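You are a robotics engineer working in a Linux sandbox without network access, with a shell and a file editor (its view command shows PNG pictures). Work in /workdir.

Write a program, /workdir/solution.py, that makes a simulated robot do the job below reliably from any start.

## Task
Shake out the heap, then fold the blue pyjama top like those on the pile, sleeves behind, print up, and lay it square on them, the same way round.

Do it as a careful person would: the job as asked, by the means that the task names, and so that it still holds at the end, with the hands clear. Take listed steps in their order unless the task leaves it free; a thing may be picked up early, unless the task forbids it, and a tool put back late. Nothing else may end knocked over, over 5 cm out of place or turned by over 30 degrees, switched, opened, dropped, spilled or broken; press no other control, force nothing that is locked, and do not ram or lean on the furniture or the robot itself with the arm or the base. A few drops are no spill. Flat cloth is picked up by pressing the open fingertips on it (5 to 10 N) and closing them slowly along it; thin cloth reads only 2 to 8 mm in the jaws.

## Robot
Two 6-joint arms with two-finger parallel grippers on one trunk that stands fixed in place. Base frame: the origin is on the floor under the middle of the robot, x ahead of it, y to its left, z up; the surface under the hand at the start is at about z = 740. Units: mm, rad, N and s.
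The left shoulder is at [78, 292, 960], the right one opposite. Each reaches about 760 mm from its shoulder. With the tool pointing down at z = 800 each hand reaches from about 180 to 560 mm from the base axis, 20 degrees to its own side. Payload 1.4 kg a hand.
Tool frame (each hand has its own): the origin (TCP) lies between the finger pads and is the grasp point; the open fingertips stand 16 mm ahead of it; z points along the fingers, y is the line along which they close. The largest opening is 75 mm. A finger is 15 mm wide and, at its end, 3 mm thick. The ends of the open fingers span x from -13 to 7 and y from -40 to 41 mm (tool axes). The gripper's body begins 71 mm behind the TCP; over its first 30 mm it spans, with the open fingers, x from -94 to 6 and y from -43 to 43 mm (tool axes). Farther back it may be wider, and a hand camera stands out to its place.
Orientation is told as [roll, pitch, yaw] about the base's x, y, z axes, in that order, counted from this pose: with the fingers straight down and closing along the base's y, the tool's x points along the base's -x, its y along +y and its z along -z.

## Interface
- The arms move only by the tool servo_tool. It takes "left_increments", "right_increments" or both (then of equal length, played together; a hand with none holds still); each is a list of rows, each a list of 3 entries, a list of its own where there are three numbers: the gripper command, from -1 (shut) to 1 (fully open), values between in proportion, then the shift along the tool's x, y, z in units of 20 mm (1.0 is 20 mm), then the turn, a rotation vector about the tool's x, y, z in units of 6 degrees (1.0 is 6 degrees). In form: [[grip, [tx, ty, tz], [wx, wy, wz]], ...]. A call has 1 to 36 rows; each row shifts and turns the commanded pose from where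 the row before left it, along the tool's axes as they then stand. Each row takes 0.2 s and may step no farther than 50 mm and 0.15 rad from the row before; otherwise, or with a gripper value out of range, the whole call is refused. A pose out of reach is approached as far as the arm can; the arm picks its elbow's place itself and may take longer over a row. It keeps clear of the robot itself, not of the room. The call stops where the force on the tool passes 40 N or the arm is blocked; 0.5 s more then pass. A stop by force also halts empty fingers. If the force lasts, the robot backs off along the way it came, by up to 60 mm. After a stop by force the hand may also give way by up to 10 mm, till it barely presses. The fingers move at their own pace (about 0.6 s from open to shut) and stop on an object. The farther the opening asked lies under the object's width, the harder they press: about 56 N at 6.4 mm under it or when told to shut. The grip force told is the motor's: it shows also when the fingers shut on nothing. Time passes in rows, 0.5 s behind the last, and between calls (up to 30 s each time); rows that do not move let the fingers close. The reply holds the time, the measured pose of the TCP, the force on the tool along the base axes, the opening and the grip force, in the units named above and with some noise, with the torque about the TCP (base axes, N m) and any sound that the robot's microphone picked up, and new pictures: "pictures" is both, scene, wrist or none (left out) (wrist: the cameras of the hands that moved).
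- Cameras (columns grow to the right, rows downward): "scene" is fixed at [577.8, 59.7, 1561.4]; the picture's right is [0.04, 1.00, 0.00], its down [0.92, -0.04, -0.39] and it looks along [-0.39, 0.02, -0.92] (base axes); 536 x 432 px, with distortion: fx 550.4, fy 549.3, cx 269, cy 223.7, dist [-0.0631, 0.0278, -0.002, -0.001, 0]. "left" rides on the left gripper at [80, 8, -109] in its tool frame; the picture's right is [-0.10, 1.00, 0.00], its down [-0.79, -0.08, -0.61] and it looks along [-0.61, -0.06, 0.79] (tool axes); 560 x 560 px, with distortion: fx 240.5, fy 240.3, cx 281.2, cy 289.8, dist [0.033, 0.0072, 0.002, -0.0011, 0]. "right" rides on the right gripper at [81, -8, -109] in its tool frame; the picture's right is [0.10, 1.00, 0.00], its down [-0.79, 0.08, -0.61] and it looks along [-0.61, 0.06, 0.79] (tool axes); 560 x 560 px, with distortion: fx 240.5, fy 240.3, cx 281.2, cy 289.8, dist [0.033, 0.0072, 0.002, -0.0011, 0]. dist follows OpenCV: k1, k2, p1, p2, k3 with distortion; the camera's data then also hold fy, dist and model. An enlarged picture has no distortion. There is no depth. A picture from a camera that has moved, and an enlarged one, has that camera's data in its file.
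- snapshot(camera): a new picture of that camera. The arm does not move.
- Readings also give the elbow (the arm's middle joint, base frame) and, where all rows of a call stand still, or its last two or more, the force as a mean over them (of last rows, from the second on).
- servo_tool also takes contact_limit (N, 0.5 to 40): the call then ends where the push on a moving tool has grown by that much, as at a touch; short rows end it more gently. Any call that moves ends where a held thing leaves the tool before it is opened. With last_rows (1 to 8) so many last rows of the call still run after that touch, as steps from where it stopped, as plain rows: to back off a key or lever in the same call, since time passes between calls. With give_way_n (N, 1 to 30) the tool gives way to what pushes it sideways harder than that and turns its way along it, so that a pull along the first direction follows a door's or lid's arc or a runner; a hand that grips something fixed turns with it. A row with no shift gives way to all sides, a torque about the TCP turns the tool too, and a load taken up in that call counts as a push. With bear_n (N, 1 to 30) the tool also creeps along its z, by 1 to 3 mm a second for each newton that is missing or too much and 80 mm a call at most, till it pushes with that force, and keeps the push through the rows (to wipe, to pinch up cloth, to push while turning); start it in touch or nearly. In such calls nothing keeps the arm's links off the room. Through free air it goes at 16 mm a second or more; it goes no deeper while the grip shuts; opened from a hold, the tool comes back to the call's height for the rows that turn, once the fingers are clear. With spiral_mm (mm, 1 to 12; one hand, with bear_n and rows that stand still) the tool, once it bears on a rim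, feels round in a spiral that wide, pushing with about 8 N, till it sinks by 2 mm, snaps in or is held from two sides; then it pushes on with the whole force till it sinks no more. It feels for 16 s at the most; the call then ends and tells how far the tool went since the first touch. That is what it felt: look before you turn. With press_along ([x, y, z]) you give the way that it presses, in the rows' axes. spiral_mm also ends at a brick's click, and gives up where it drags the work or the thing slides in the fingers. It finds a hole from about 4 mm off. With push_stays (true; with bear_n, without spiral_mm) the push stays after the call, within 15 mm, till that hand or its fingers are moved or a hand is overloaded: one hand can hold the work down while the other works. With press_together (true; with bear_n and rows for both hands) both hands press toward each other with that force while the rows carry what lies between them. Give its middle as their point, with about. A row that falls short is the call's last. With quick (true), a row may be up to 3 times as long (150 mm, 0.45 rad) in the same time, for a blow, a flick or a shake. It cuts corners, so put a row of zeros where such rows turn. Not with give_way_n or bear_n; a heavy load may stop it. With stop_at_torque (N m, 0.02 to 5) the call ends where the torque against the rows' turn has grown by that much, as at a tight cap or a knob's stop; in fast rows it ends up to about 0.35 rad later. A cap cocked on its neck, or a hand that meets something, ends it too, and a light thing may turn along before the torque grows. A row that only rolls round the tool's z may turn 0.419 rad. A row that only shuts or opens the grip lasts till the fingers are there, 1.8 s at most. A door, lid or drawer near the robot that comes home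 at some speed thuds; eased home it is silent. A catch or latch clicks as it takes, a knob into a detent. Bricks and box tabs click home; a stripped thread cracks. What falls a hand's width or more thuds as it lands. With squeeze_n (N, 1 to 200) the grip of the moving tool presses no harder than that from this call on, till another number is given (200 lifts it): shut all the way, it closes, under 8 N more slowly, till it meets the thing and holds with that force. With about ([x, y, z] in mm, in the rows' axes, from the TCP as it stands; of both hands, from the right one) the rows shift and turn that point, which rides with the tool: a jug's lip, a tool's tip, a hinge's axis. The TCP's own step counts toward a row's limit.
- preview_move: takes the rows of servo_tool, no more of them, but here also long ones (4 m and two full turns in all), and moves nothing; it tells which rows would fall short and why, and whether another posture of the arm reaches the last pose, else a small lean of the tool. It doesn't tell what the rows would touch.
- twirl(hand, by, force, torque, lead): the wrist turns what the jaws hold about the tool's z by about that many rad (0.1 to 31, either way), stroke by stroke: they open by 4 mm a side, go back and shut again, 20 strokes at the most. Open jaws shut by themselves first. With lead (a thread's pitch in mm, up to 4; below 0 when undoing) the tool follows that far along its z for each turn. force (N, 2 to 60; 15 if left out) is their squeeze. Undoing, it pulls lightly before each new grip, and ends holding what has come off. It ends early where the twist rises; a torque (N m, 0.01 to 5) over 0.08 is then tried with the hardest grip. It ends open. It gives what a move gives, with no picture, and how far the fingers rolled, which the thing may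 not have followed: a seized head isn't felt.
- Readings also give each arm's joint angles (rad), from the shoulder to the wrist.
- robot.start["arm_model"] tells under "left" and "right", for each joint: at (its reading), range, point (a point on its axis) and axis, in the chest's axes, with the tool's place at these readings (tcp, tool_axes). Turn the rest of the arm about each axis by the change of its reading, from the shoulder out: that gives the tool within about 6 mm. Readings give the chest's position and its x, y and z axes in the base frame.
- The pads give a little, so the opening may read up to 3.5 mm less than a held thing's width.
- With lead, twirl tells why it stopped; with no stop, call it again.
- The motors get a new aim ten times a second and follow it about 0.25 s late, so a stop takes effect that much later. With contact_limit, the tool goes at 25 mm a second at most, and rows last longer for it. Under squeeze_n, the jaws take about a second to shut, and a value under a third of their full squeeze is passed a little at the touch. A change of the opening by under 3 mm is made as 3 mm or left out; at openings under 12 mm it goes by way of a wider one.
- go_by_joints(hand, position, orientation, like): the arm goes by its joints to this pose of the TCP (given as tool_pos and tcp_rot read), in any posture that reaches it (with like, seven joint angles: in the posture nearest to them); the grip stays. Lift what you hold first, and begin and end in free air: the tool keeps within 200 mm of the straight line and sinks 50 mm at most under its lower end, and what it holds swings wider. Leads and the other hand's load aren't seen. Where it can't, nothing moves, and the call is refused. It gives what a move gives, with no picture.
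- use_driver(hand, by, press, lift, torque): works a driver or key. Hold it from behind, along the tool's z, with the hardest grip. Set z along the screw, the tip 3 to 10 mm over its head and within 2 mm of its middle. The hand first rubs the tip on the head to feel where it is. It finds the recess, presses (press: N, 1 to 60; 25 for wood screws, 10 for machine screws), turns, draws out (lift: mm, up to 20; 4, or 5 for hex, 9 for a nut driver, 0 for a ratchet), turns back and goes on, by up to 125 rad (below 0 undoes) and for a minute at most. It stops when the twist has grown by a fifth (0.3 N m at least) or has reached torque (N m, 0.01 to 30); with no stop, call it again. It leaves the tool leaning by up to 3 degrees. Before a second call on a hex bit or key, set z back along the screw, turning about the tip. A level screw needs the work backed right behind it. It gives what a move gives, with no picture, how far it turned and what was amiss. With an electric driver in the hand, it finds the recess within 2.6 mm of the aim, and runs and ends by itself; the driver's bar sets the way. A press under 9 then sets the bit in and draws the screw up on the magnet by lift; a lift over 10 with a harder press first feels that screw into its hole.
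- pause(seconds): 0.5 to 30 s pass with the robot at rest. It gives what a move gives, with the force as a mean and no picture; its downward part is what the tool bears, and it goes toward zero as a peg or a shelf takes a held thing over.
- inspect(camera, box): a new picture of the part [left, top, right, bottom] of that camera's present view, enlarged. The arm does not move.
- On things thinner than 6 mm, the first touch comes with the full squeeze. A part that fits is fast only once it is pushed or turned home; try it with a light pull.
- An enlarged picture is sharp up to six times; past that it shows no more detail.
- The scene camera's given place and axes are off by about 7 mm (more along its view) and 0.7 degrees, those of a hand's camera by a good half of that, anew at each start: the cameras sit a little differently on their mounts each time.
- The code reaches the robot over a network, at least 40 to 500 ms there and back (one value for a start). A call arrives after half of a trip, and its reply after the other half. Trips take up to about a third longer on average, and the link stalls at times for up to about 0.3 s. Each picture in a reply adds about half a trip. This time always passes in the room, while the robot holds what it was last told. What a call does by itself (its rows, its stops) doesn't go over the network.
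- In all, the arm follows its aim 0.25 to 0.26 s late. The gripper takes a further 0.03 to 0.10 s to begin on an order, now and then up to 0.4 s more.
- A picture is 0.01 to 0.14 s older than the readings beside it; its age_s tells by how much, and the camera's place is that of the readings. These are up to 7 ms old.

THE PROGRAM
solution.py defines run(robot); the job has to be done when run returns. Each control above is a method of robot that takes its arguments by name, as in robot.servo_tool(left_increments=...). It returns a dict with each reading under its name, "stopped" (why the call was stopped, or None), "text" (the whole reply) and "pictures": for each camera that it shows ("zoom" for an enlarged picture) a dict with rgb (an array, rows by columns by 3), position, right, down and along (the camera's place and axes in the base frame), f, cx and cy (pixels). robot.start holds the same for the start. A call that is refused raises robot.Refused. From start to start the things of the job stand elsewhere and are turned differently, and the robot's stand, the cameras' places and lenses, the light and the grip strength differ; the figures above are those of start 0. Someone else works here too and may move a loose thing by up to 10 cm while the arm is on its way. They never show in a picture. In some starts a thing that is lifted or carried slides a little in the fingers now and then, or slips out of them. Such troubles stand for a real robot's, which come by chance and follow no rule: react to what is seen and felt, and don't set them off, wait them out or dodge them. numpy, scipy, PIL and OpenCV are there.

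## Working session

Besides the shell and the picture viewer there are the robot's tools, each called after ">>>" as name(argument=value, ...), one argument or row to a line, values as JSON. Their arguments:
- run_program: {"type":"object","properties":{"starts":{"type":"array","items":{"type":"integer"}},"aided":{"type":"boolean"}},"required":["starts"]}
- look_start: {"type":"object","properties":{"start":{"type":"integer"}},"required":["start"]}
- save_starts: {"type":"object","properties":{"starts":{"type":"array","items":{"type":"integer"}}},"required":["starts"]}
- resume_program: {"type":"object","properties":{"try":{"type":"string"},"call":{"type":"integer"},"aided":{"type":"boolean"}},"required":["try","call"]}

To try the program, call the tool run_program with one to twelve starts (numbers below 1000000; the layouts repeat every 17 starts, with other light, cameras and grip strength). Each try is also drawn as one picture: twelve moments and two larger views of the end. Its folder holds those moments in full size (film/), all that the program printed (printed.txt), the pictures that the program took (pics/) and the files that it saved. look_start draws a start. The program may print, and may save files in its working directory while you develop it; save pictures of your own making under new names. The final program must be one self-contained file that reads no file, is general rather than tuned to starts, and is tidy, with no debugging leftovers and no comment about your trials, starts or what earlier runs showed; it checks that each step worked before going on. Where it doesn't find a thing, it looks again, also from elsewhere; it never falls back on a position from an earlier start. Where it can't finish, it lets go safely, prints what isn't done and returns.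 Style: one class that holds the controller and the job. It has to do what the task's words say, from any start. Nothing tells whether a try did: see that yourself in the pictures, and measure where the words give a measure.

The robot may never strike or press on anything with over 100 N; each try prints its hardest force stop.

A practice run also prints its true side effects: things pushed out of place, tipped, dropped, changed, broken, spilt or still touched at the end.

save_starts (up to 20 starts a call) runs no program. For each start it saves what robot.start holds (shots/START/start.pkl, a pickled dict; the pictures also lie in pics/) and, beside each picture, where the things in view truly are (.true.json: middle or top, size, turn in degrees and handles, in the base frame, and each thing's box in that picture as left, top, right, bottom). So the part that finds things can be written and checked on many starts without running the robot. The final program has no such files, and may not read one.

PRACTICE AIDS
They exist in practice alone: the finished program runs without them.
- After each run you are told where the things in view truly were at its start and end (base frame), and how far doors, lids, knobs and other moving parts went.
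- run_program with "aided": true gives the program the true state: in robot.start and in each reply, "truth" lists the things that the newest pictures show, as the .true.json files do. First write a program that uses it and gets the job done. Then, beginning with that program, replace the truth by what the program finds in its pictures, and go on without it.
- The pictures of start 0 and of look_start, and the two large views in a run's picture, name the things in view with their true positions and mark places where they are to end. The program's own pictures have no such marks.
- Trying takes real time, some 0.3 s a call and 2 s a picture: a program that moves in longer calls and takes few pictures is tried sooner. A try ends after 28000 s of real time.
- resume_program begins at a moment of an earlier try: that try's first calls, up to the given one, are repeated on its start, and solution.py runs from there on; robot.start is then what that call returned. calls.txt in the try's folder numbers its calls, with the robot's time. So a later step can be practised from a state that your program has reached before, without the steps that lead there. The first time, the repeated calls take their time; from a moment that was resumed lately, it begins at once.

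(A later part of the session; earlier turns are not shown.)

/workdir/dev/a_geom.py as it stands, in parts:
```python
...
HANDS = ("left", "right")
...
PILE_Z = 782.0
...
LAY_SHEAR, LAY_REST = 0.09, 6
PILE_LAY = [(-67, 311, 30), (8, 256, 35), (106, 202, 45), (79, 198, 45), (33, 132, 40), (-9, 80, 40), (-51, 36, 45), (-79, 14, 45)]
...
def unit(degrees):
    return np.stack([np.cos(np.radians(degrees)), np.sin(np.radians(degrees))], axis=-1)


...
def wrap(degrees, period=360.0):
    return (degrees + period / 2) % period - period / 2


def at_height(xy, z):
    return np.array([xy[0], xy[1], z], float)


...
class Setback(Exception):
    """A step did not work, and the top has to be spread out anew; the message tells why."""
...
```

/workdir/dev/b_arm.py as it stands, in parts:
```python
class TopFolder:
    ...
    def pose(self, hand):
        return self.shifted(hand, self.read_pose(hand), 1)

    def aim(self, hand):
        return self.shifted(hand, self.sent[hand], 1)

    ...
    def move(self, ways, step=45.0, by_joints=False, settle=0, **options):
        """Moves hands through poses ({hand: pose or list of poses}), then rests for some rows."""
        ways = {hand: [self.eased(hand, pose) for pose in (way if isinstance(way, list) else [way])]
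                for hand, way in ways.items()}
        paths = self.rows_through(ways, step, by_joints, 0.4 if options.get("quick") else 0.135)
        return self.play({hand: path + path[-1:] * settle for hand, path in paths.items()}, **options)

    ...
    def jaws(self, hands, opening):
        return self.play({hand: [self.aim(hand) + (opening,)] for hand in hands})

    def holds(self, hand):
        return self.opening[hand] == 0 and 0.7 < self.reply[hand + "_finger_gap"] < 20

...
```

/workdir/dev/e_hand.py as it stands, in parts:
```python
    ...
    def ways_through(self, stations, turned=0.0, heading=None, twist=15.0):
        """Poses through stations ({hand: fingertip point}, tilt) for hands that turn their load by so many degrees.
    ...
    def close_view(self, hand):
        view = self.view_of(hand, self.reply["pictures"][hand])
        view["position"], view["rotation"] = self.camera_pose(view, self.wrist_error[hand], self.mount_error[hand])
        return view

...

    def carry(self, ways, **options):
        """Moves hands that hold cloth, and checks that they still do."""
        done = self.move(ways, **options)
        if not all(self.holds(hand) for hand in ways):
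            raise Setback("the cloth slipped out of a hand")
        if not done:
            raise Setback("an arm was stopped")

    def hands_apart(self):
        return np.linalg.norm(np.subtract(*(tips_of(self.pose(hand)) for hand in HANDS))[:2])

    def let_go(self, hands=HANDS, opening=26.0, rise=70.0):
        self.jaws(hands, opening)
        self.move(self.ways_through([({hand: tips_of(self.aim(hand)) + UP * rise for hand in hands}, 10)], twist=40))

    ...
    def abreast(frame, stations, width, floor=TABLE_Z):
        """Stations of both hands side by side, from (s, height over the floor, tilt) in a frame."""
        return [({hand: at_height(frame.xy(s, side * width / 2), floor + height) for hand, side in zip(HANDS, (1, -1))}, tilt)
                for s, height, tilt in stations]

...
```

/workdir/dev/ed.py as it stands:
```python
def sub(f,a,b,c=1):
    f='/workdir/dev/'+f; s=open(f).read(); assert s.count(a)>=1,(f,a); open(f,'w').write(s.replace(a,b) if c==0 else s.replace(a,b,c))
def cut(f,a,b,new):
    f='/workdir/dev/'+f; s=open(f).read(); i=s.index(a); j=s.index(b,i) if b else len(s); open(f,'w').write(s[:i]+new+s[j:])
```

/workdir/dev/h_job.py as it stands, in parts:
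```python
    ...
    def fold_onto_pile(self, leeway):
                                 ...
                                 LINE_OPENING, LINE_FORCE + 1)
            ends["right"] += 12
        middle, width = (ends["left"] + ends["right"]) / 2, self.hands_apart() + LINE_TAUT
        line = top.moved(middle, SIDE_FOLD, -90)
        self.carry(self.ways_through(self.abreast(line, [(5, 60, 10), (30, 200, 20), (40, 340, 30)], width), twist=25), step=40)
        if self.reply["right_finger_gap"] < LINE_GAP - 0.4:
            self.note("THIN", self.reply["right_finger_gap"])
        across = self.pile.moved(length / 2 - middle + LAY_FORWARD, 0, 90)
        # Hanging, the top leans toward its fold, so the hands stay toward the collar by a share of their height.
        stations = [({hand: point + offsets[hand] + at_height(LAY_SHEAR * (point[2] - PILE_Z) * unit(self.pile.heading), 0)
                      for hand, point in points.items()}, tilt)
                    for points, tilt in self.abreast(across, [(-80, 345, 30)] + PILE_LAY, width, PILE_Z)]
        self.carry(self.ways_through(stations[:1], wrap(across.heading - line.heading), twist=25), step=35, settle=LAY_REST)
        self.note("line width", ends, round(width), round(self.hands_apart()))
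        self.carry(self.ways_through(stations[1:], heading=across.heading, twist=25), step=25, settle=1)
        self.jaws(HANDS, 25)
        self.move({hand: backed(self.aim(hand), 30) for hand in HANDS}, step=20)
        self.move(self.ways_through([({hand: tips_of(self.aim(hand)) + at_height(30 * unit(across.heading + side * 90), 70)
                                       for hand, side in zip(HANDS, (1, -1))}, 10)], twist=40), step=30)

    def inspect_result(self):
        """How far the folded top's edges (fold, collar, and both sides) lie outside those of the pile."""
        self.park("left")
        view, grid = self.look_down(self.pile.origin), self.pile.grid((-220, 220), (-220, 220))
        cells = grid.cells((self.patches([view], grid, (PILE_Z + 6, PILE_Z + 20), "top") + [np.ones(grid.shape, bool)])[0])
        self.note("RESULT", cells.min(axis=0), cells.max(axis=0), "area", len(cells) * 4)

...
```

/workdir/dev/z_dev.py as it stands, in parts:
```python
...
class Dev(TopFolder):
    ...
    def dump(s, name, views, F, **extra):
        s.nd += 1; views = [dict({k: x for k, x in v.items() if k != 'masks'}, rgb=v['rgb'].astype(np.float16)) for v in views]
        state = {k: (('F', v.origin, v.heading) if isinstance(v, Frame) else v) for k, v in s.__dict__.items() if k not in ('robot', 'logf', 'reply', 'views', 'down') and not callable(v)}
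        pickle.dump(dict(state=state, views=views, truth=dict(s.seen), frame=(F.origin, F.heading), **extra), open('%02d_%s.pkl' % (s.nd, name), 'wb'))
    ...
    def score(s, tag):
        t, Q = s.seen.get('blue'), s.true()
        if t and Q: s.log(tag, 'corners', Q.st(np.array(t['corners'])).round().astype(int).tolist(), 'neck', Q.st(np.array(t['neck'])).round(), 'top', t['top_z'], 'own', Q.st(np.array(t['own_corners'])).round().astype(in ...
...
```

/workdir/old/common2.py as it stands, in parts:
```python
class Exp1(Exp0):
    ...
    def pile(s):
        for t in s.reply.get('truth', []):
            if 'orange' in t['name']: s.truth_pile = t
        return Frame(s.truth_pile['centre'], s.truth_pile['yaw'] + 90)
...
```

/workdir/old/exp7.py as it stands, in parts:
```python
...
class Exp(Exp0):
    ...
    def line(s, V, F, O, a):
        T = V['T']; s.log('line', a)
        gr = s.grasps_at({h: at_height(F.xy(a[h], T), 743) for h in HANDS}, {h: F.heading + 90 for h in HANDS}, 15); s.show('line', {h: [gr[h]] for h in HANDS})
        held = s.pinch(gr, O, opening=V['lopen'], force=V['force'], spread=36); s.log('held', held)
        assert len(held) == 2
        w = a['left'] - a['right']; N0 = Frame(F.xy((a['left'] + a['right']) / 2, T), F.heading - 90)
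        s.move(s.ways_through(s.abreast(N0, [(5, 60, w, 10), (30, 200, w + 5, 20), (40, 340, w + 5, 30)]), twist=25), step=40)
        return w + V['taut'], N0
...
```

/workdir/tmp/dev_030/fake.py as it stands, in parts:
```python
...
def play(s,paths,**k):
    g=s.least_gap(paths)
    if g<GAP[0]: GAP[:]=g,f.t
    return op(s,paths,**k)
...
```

View /workdir/tmp/a.png

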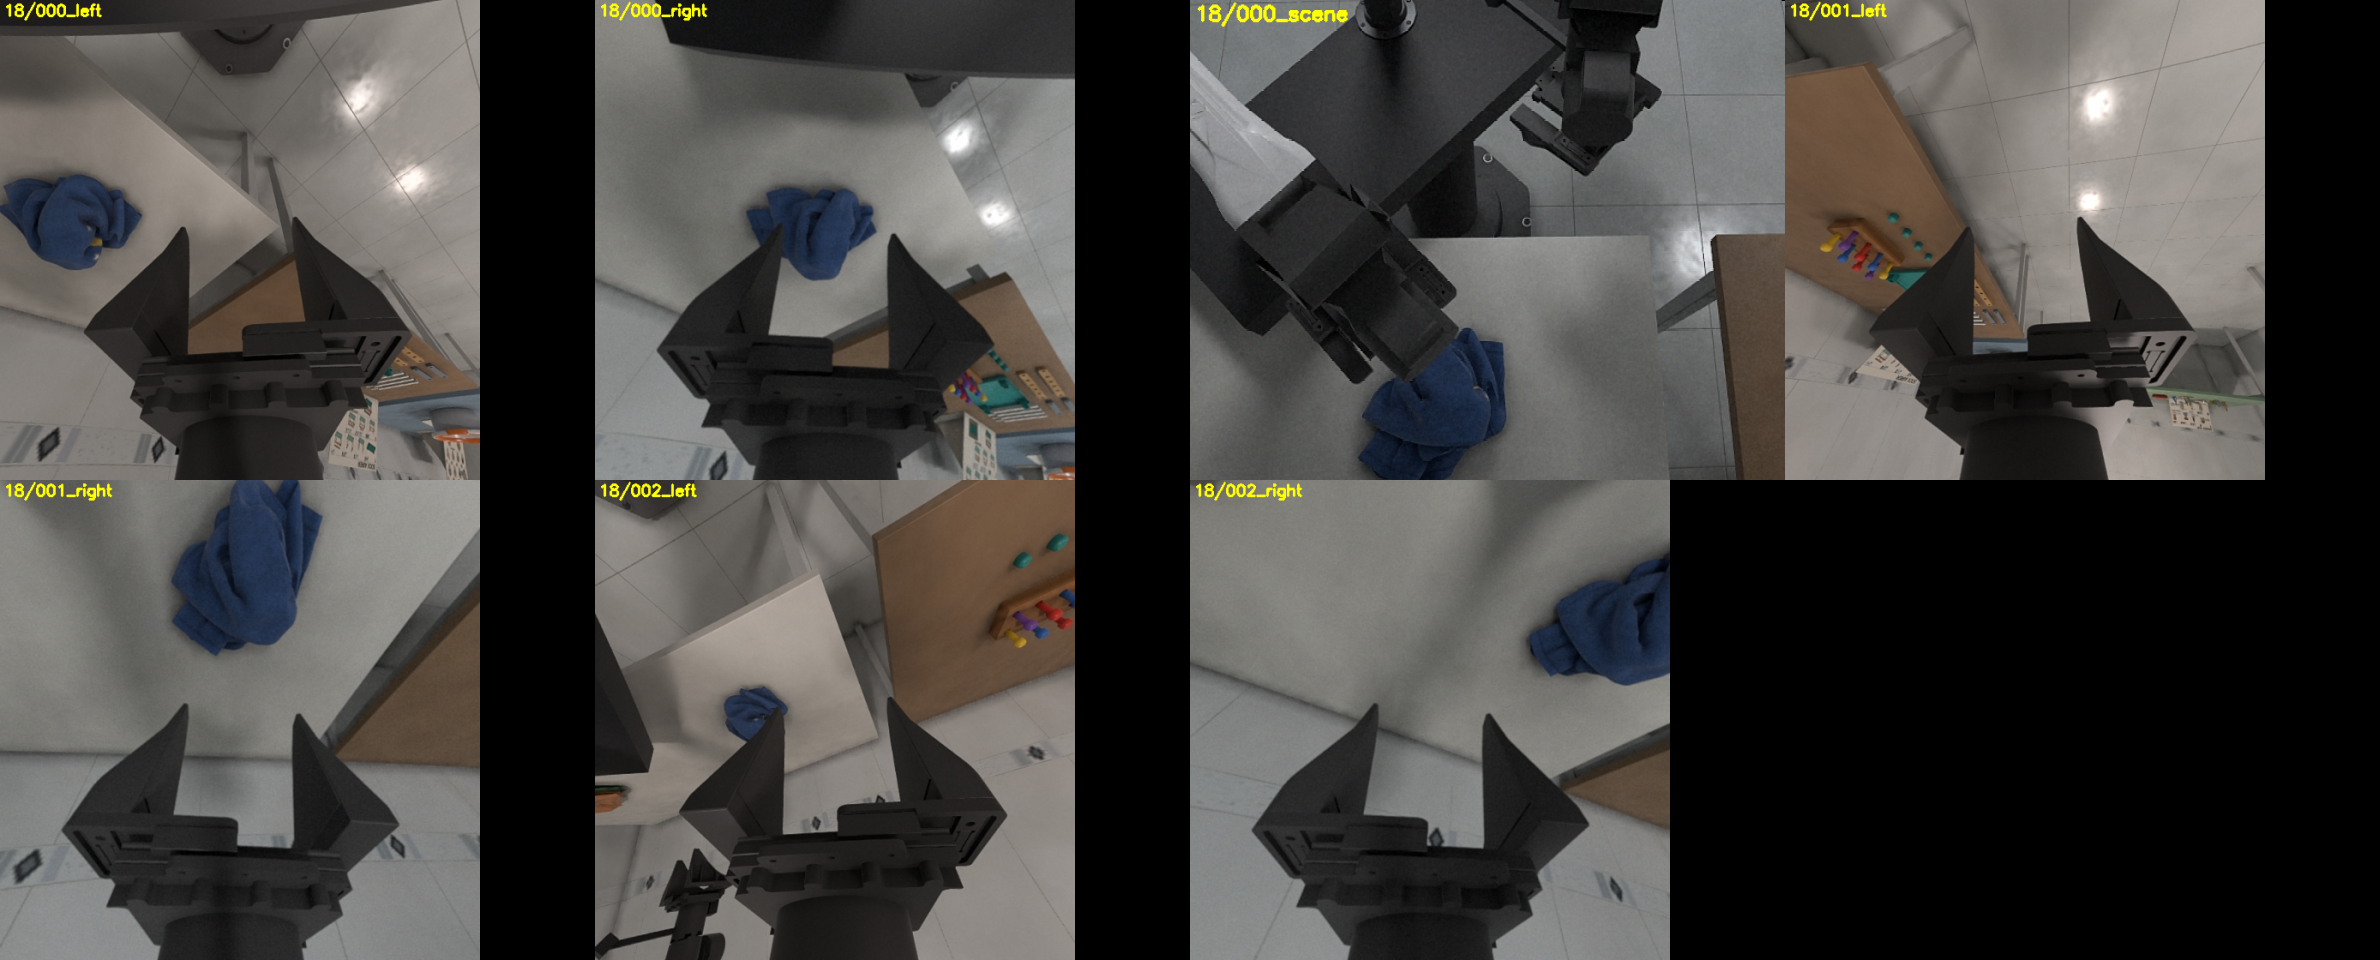

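```bash
cd /workdir && python3 - <<'E'
exec(open('/workdir/dev/ed.py').read())
cut('e_hand.py','    def carry(self, ways','    def hands_apart','''    def carry(self, ways, **options):
        """Moves hands that hold cloth, and checks that they still do; after a stop they go on from the nearest pose."""
        ways = {hand: way if isinstance(way, list) else [way] for hand, way in ways.items()}
        for _ in range(3):
            done = self.move(ways, **options)
            if not all(self.holds(hand) for hand in ways):
                raise Setback("the cloth slipped out of a hand")
            if done:
                return
            nearest = np.argmin(sum(np.linalg.norm([pose[0] - self.pose(hand)[0] for pose in way], axis=1) for hand, way in ways.items()))
            ways, options = {hand: way[nearest:] for hand, way in ways.items()}, dict(options, step=20)
        raise Setback("an arm was stopped")

''')
cut('h_job.py','        # Hanging, the top leans','        self.jaws(HANDS, 25)','''        self.lay_on_pile(across, width, offsets, wrap(across.heading - line.heading), PILE_LAY)
''')
sub('h_job.py','    def inspect_result','''    def lay_on_pile(self, across, width, offsets, turned, path, step=25):
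        # Hanging, the top leans toward its fold, so the hands stay toward the collar by a share of their height.
        stations = [({hand: point + offsets[hand] + at_height(LAY_SHEAR * (point[2] - PILE_Z) * unit(self.pile.heading), 0)
                      for hand, point in points.items()}, tilt)
                    for points, tilt in self.abreast(across, [(-80, 345, 30)] + path, width, PILE_Z)]
        self.carry(self.ways_through(stations[:1], turned, twist=25), step=35, settle=LAY_REST)
        self.note("line width", round(width), round(self.hands_apart()))
        self.carry(self.ways_through(stations[1:], heading=across.heading, twist=25), step=step, settle=1)

    def inspect_result''')
E
cat > dev/exp19.py <<'E'
TAIL = [(33, 132, 40), (-9, 80, 40), (-51, 36, 45), (-79, 14, 45)]
LAYS = dict(
    cur=(PILE_LAY, 25, 0),
    slow=(PILE_LAY, 14, 0),
    v45=([(-45, 305, 30), (25, 240, 35), (95, 180, 45), (80, 172, 45), (33, 125, 40)] + TAIL[1:], 25, 0),
    long=([(-67, 311, 30), (0, 250, 35), (60, 205, 40), (120, 165, 45), (178, 140, 50), (140, 165, 45), (98, 188, 45), (77, 184, 45)] + TAIL, 25, 0),
    mid=([(-55, 305, 30), (5, 245, 35), (50, 200, 40), (100, 172, 45), (145, 163, 45), (100, 188, 45), (77, 184, 45)] + TAIL, 25, 0),
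    taut=(PILE_LAY, 25, 14))
class Exp(Dev):
    def return_pile(s, covered):
        if not covered: super().return_pile(covered)
    def lay_on_pile(s, across, width, offsets, turned, path):
        names = list(LAYS); k = STARTS.index(s.N); names = (names[k % 6:] + names[:k % 6])[::1 if k < 6 else -1]
        for i, name in enumerate(names):
            if i: s.carry(s.ways_through(s.abreast(across, [(-40, 130, 40), (0, 240, 35), (0, 345, 30)], width, PILE_Z), heading=across.heading, twist=25), step=40); turned = 0
            path, step, more = LAYS[name]
            super().lay_on_pile(across, width + more, offsets, turned, path, step)
            s.play({h: [s.aim(h) + (0.0,)] for h in HANDS}, pictures='both'); s.score('LAY ' + name)
            pickle.dump(dict(name=name, pics=s.reply['pictures'], truth=dict(s.seen), views=[s.close_view(h) for h in HANDS]), open('lay%d.pkl' % i, 'wb'))
STARTS = [34, 36, 37, 38, 39, 40, 41, 42, 44, 45, 46, 49]
VAR = {}
E
bash dev/mk.sh exp19; cat dev/fake.py | head -60; OMP_NUM_THREADS=1 timeout 500 python3 dev/fake.py 0 2>&1 | tail
```

```text
"""dry run of solution.py against a kinematic stand-in with recorded pictures (catches crashes only)"""
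import sys, os, pickle, numpy as np
from scipy.spatial.transform import Rotation as Rot
N=int(sys.argv[1]); d=f'/workdir/tmp/dry_start{N}'; os.makedirs(d,exist_ok=True); os.chdir(d)
G={}; exec(compile(open('/workdir/solution.py').read(),'solution.py','exec'),G)
import cv2
st=pickle.load(open(f'/workdir/shots/{N%17}/start.pkl','rb')); R0=np.diag([-1.,1,-1])
class Fake:
    class Refused(Exception): pass
    def __init__(s):
        s.start=st; s.p={h:(np.array(st[h+'_tool_pos']),Rot.from_euler('xyz',st[h+'_tcp_rot']).as_matrix()@R0) for h in ('left','right')}; s.t=0; s.g=dict(left=75,right=75)
    def rep(s,cams=()):
        r=dict(st,text='',stopped=None,t=s.t,pictures={c:st['pictures'][c] for c in cams},truth=[])
        for h,(p,R) in s.p.items(): r[h+'_tool_pos']=p.tolist(); r[h+'_tcp_rot']=Rot.from_matrix(R@R0).as_euler('xyz').tolist(); r[h+'_finger_gap']=max(3,s.g[h])
        return r
    def servo_tool(s,pictures=None,quick=False,**k):
        for h in s.p:
            rows=k.get(h+'_increments')
            if not rows: continue
            assert len(rows)<=36; p,R=s.p[h]
            for g,t,w in rows:
                assert np.linalg.norm(t)*20<=(150 if quick else 50) and np.linalg.norm(w)*np.radians(6)<=(.45 if quick else .15),(t,w)
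                p=p+R@np.array(t)*20; R=R@Rot.from_rotvec(np.array(w)*np.radians(6)).as_matrix(); s.g[h]=(g+1)*37.5
                q=G['joints_for'](h,(p,R))
                if q is None or (q<G['JOINT_MIN']).any() or (q>G['JOINT_MAX']).any(): print('ROW OUT',s.t,h,p.round(),None if q is None else q.round(2))
            s.p[h]=p,R; n=len(rows)
        s.t+=n*.2+.5
        return s.rep(dict(both=('scene','left','right'),wrist=('left','right'),scene=('scene',)).get(pictures,()))
    def snapshot(s,camera): return s.rep([camera])

LY=pickle.load(open('/workdir/tmp/layouts.pkl','rb'))[N%17]; Frame=G['Frame']; E=G['Exp']; W=dict(pile=Frame(LY['home'],LY['home'][2]))
def shape(F,f):
    g=Frame(F.xy(200,0),0,(-500,500),(-500,500)); a,b=F.st(g.points(0)).transpose(2,0,1); return G['Outline'](g,f(a,b),744,[None])
shirt=lambda a,b:((a>np.maximum(0.53*(abs(b)-53),0))&(a<410)&(abs(b)<153))|((a>90)&(a<180)&(abs(b)<220))
def survey(s):
    s.table=LY['table']; s.home=s.pile=W['pile']; s.room_yaw=0; s.look_down(s.home.origin); g=Frame(LY['heap'].mean(0),0); m=np.zeros(g.shape,np.uint8)
    cv2.fillConvexPoly(m,cv2.convexHull(((g.st(LY['heap'])+400)/2)[:,::-1].astype(np.int32)),1); W['heap']=m; W['g']=g; return G['Outline'](g,m>0,744,[None])
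def find_top(s,views,z=0):
    import inspect; s.views=views
    if inspect.stack()[1].function=='cuff_grasps':
        g=W['g']; p=G['tips_of'](W['drop']); cv2.line(W['heap'],(200,200),tuple(((g.st(p)+400)/2)[::-1].astype(int).tolist()),1,12); return G['Outline'](g,W['heap']>0,744,[None])
    return shape(s.spread_at,lambda a,b:(a>350)&(a<630)&(abs(b)<152))
def see_top(s,guess,at,z): s.views=s.look(guess.xy(at,0)); return shape(guess,shirt if at>150 else lambda a,b:shirt(a,b)&(a<226)),guess
def see_pile(s,near,covered=False,hand='right'): s.look_down(near.origin,hand); return W['pile']
def wrapm(name,after):
    old=getattr(E,name)
    def f(s,*a,**k): r=old(s,*a,**k); after(s,r,*a); return r
    setattr(E,name,f)
wrapm('draw_pile',lambda s,r,p,goal:W.update(pile=goal)); wrapm('next_push',lambda s,r,*a:r and W.update(pile=r[2])); wrapm('let_go',lambda s,r,*a:W.update(drop=s.aim('left')))
E.survey=survey; E.find_top=find_top; E.see_top=see_top; E.see_pile=see_pile; E.print_frame=lambda s,v,g,*a:g if v else None; E.locate=lambda s,v:v; E.find_lines=lambda s,v:v; E.outline_shift=lambda s,*a:(np.zeros(2),1.); E.dump=lambda *a,**k:None
op=E.play; GAP=[999,0]
def play(s,paths,**k):
    g=s.least_gap(paths)
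    if g<GAP[0]: GAP[:]=g,f.t
    return op(s,paths,**k)
E.play=play
f=Fake(); G['run'](f); L=open('log.txt').read().split('\n'); print(N,'t',round(f.t),'gap',np.round(GAP),'pushes',sum(l.startswith('push to') for l in L),[l for l in L if l.startswith('EXC')])
0 t 119 gap [ 15. 113.] pushes 0 ["EXC ValueError('0 is not in list') [('run', 1468), ('work', 1403), ('fold_onto_pile', 1358), ('lay_on_pile', 1483)]"]
```

```bash
cd /workdir && wc -l dev/*.py solution.py && cat dev/exp19.py && cat dev/z_dev.py
```

```text
   252 dev/a_geom.py
   200 dev/b_arm.py
   189 dev/base.py
   164 dev/c_eye.py
    95 dev/d_map.py
   135 dev/e_hand.py
     4 dev/ed.py
     5 dev/exp10.py
     7 dev/exp11.py
    19 dev/exp12.py
     4 dev/exp13.py
    14 dev/exp14.py
     8 dev/exp15.py
     5 dev/exp16.py
    29 dev/exp17.py
    19 dev/exp18.py
    21 dev/exp19.py
   153 dev/f_room.py
    57 dev/fake.py
    54 dev/fitcal.py
    26 dev/fitcal2.py
    45 dev/fitcal3.py
    41 dev/fitgap.py
   192 dev/g_pile.py
   224 dev/h_job.py
    48 dev/kin.py
    58 dev/manh.py
    22 dev/off.py
    31 dev/probe3.py
    42 dev/probe4.py
    24 dev/push1.py
    38 dev/sfm.py
     9 dev/show.py
    21 dev/st.py
    19 dev/stage.py
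    30 dev/vis.py
    55 dev/z_dev.py
  1491 solution.py
  3850 total
TAIL = [(33, 132, 40), (-9, 80, 40), (-51, 36, 45), (-79, 14, 45)]
LAYS = dict(
    cur=(PILE_LAY, 25, 0),
    slow=(PILE_LAY, 14, 0),
    v45=([(-45, 305, 30), (25, 240, 35), (95, 180, 45), (80, 172, 45), (33, 125, 40)] + TAIL[1:], 25, 0),
    long=([(-67, 311, 30), (0, 250, 35), (60, 205, 40), (120, 165, 45), (178, 140, 50), (140, 165, 45), (98, 188, 45), (77, 184, 45)] + TAIL, 25, 0),
    mid=([(-55, 305, 30), (5, 245, 35), (50, 200, 40), (100, 172, 45), (145, 163, 45), (100, 188, 45), (77, 184, 45)] + TAIL, 25, 0),
    taut=(PILE_LAY, 25, 14))
class Exp(Dev):
    def return_pile(s, covered):
        if not covered: super().return_pile(covered)
    def lay_on_pile(s, across, width, offsets, turned, path):
        names = list(LAYS); k = STARTS.index(s.N); names = (names[k % 6:] + names[:k % 6])[::1 if k < 6 else -1]
        for i, name in enumerate(names):
            if i: s.carry(s.ways_through(s.abreast(across, [(-40, 130, 40), (0, 240, 35), (0, 345, 30)], width, PILE_Z), heading=across.heading, twist=25), step=40); turned = 0
            path, step, more = LAYS[name]
            super().lay_on_pile(across, width + more, offsets, turned, path, step)
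            s.play({h: [s.aim(h) + (0.0,)] for h in HANDS}, pictures='both'); s.score('LAY ' + name)
            pickle.dump(dict(name=name, pics=s.reply['pictures'], truth=dict(s.seen), views=[s.close_view(h) for h in HANDS]), open('lay%d.pkl' % i, 'wb'))
STARTS = [34, 36, 37, 38, 39, 40, 41, 42, 44, 45, 46, 49]
VAR = {}

import os, time, pickle
np.set_printoptions(precision=1, suppress=True, linewidth=200, legacy='1.25')
KNOWN = ['t', 'chest position', 'chest axes', 'stops so far'] + [h + '_' + k for h in HANDS for k in ('tool_pos', 'tcp_rot', 'ft_force', 'moment', 'finger_gap', 'gripper_force', 'joint angles', 'elbow', 'mean force')]
class Dev(TopFolder):
    def __init__(s, robot):
        s.logf = open('log.txt', 'w'); s.t0 = time.time(); s.nd = 0; s.seen = {}; s.track = []
        s.N = int(os.getcwd().split('start')[-1].split('_')[0])
        super().__init__(robot)
    def log(s, *a):
        s.logf.write(' '.join(str(x) for x in a) + '\n'); s.logf.flush()
    note = log
    def play(s, paths, **kw):
        ok = super().play(paths, **kw); L = s.reply
        for t in L.get('truth', []): s.seen[next((k for k in ('blue', 'orange', 'green') if k in t['name']), 'x')] = t
        if len(next(iter(paths.values()))) <= 36:
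            s.log('t %.1f real %d' % (L['t'], time.time() - s.t0), [l for l in L['text'].split('\n') if l.split(':')[0] not in KNOWN and 'joints allow' not in l] or '',
              *['| %s %s e%s F%s g%s' % (h[0], np.round(p[-1][0]).astype(int), np.round(s.pose(h)[0] - p[-1][0]).astype(int), np.round(L[h+'_ft_force']).astype(int), L[h+'_finger_gap']) for h, p in paths.items()])
        return ok
    def dump(s, name, views, F, **extra):
        s.nd += 1; views = [dict({k: x for k, x in v.items() if k != 'masks'}, rgb=v['rgb'].astype(np.float16)) for v in views]
        state = {k: (('F', v.origin, v.heading) if isinstance(v, Frame) else v) for k, v in s.__dict__.items() if k not in ('robot', 'logf', 'reply', 'views', 'down') and not callable(v)}
        pickle.dump(dict(state=state, views=views, truth=dict(s.seen), frame=(F.origin, F.heading), **extra), open('%02d_%s.pkl' % (s.nd, name), 'wb'))
    def true(s, key='orange'):
        t = s.seen.get(key); return t and Frame(t['centre'], t['yaw'] + 90)
    def shake_out(s, *a, **k):
        r = super().shake_out(*a, **k); s.dump('flap', r.views, s.spread_at); return r
    def see_top(s, guess, at, z):
        O, F = super().see_top(guess, at, z); s.dump('flat' if at > 150 else 'hem', O.views, F or guess); t = s.seen.get('blue')
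        if t and F: s.log('TRUE neck', F.st(np.array(t['neck'])).round(), 'own', F.st(np.array(t['own_corners'])).round().astype(int).tolist(), 'top', t['top_z'])
        return O, F
    def cuffs(s, O, *a):
        r = super().cuffs(O, *a); s.dump('cuffs', O.views, Frame(r.mean(0), 0).moved(-210, 0), ends=r); s.log('cuffs', r.round().tolist()); return r
    def look_down(s, *a, **k):
        s.down = super().look_down(*a, **k); return s.down
    def see_pile(s, near, covered=False, hand='right'):
        try: Q = super().see_pile(near, covered, hand)
        except Unfinished: s.dump('pile', [s.down] if hasattr(s, 'down') else [], near.moved(114.5, 0, 180)); raise
        T, G = s.true(), s.true('green'); s.dump('push' if covered else 'pile', [s.down], (T or Q).moved(114.5, 0, 180))
        if T and G: s.log('PILE', hand, 'true', T.origin, T.heading, 'seen', T.st(Q.origin), round(wrap(Q.heading - T.heading)), 'green', T.st(G.origin), G.heading - T.heading)
        if covered: s.score('score')
        if T and G: s.track.append((getattr(s, 'last_push', None), np.r_[T.origin, T.heading], np.r_[G.origin, G.heading], np.r_[Q.origin, Q.heading])); s.last_push = None; pickle.dump(s.track, open('track.pkl', 'wb'))
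        return Q
    def score(s, tag):
        t, Q = s.seen.get('blue'), s.true()
        if t and Q: s.log(tag, 'corners', Q.st(np.array(t['corners'])).round().astype(int).tolist(), 'neck', Q.st(np.array(t['neck'])).round(), 'top', t['top_z'], 'own', Q.st(np.array(t['own_corners'])).round().astype(int).tolist())
    def inspect_result(s):
        r = super().inspect_result(); s.dump('end', [s.down], s.pile.moved(114.5, 0, 180)); s.score('SCORE'); return r
    def plan_layout(s):
        super().plan_layout(); s.log('LAYOUT', *[(F.origin.round(), round(F.heading)) for F in (s.home, s.spread_at.moved(500, 0), s.halve_at.moved(114, 0), s.pile_at)], [int(t[1]) for t in s.table])
def run(robot):
    s = Exp(robot); V = VAR.get(s.N, {}); s.log(s.N, V); globals().update(V)
    try: s.work()
    except Exception as e:
        import traceback; s.log('EXC', repr(e)[:200], [(f.name, f.lineno) for f in traceback.extract_tb(e.__traceback__)])
```

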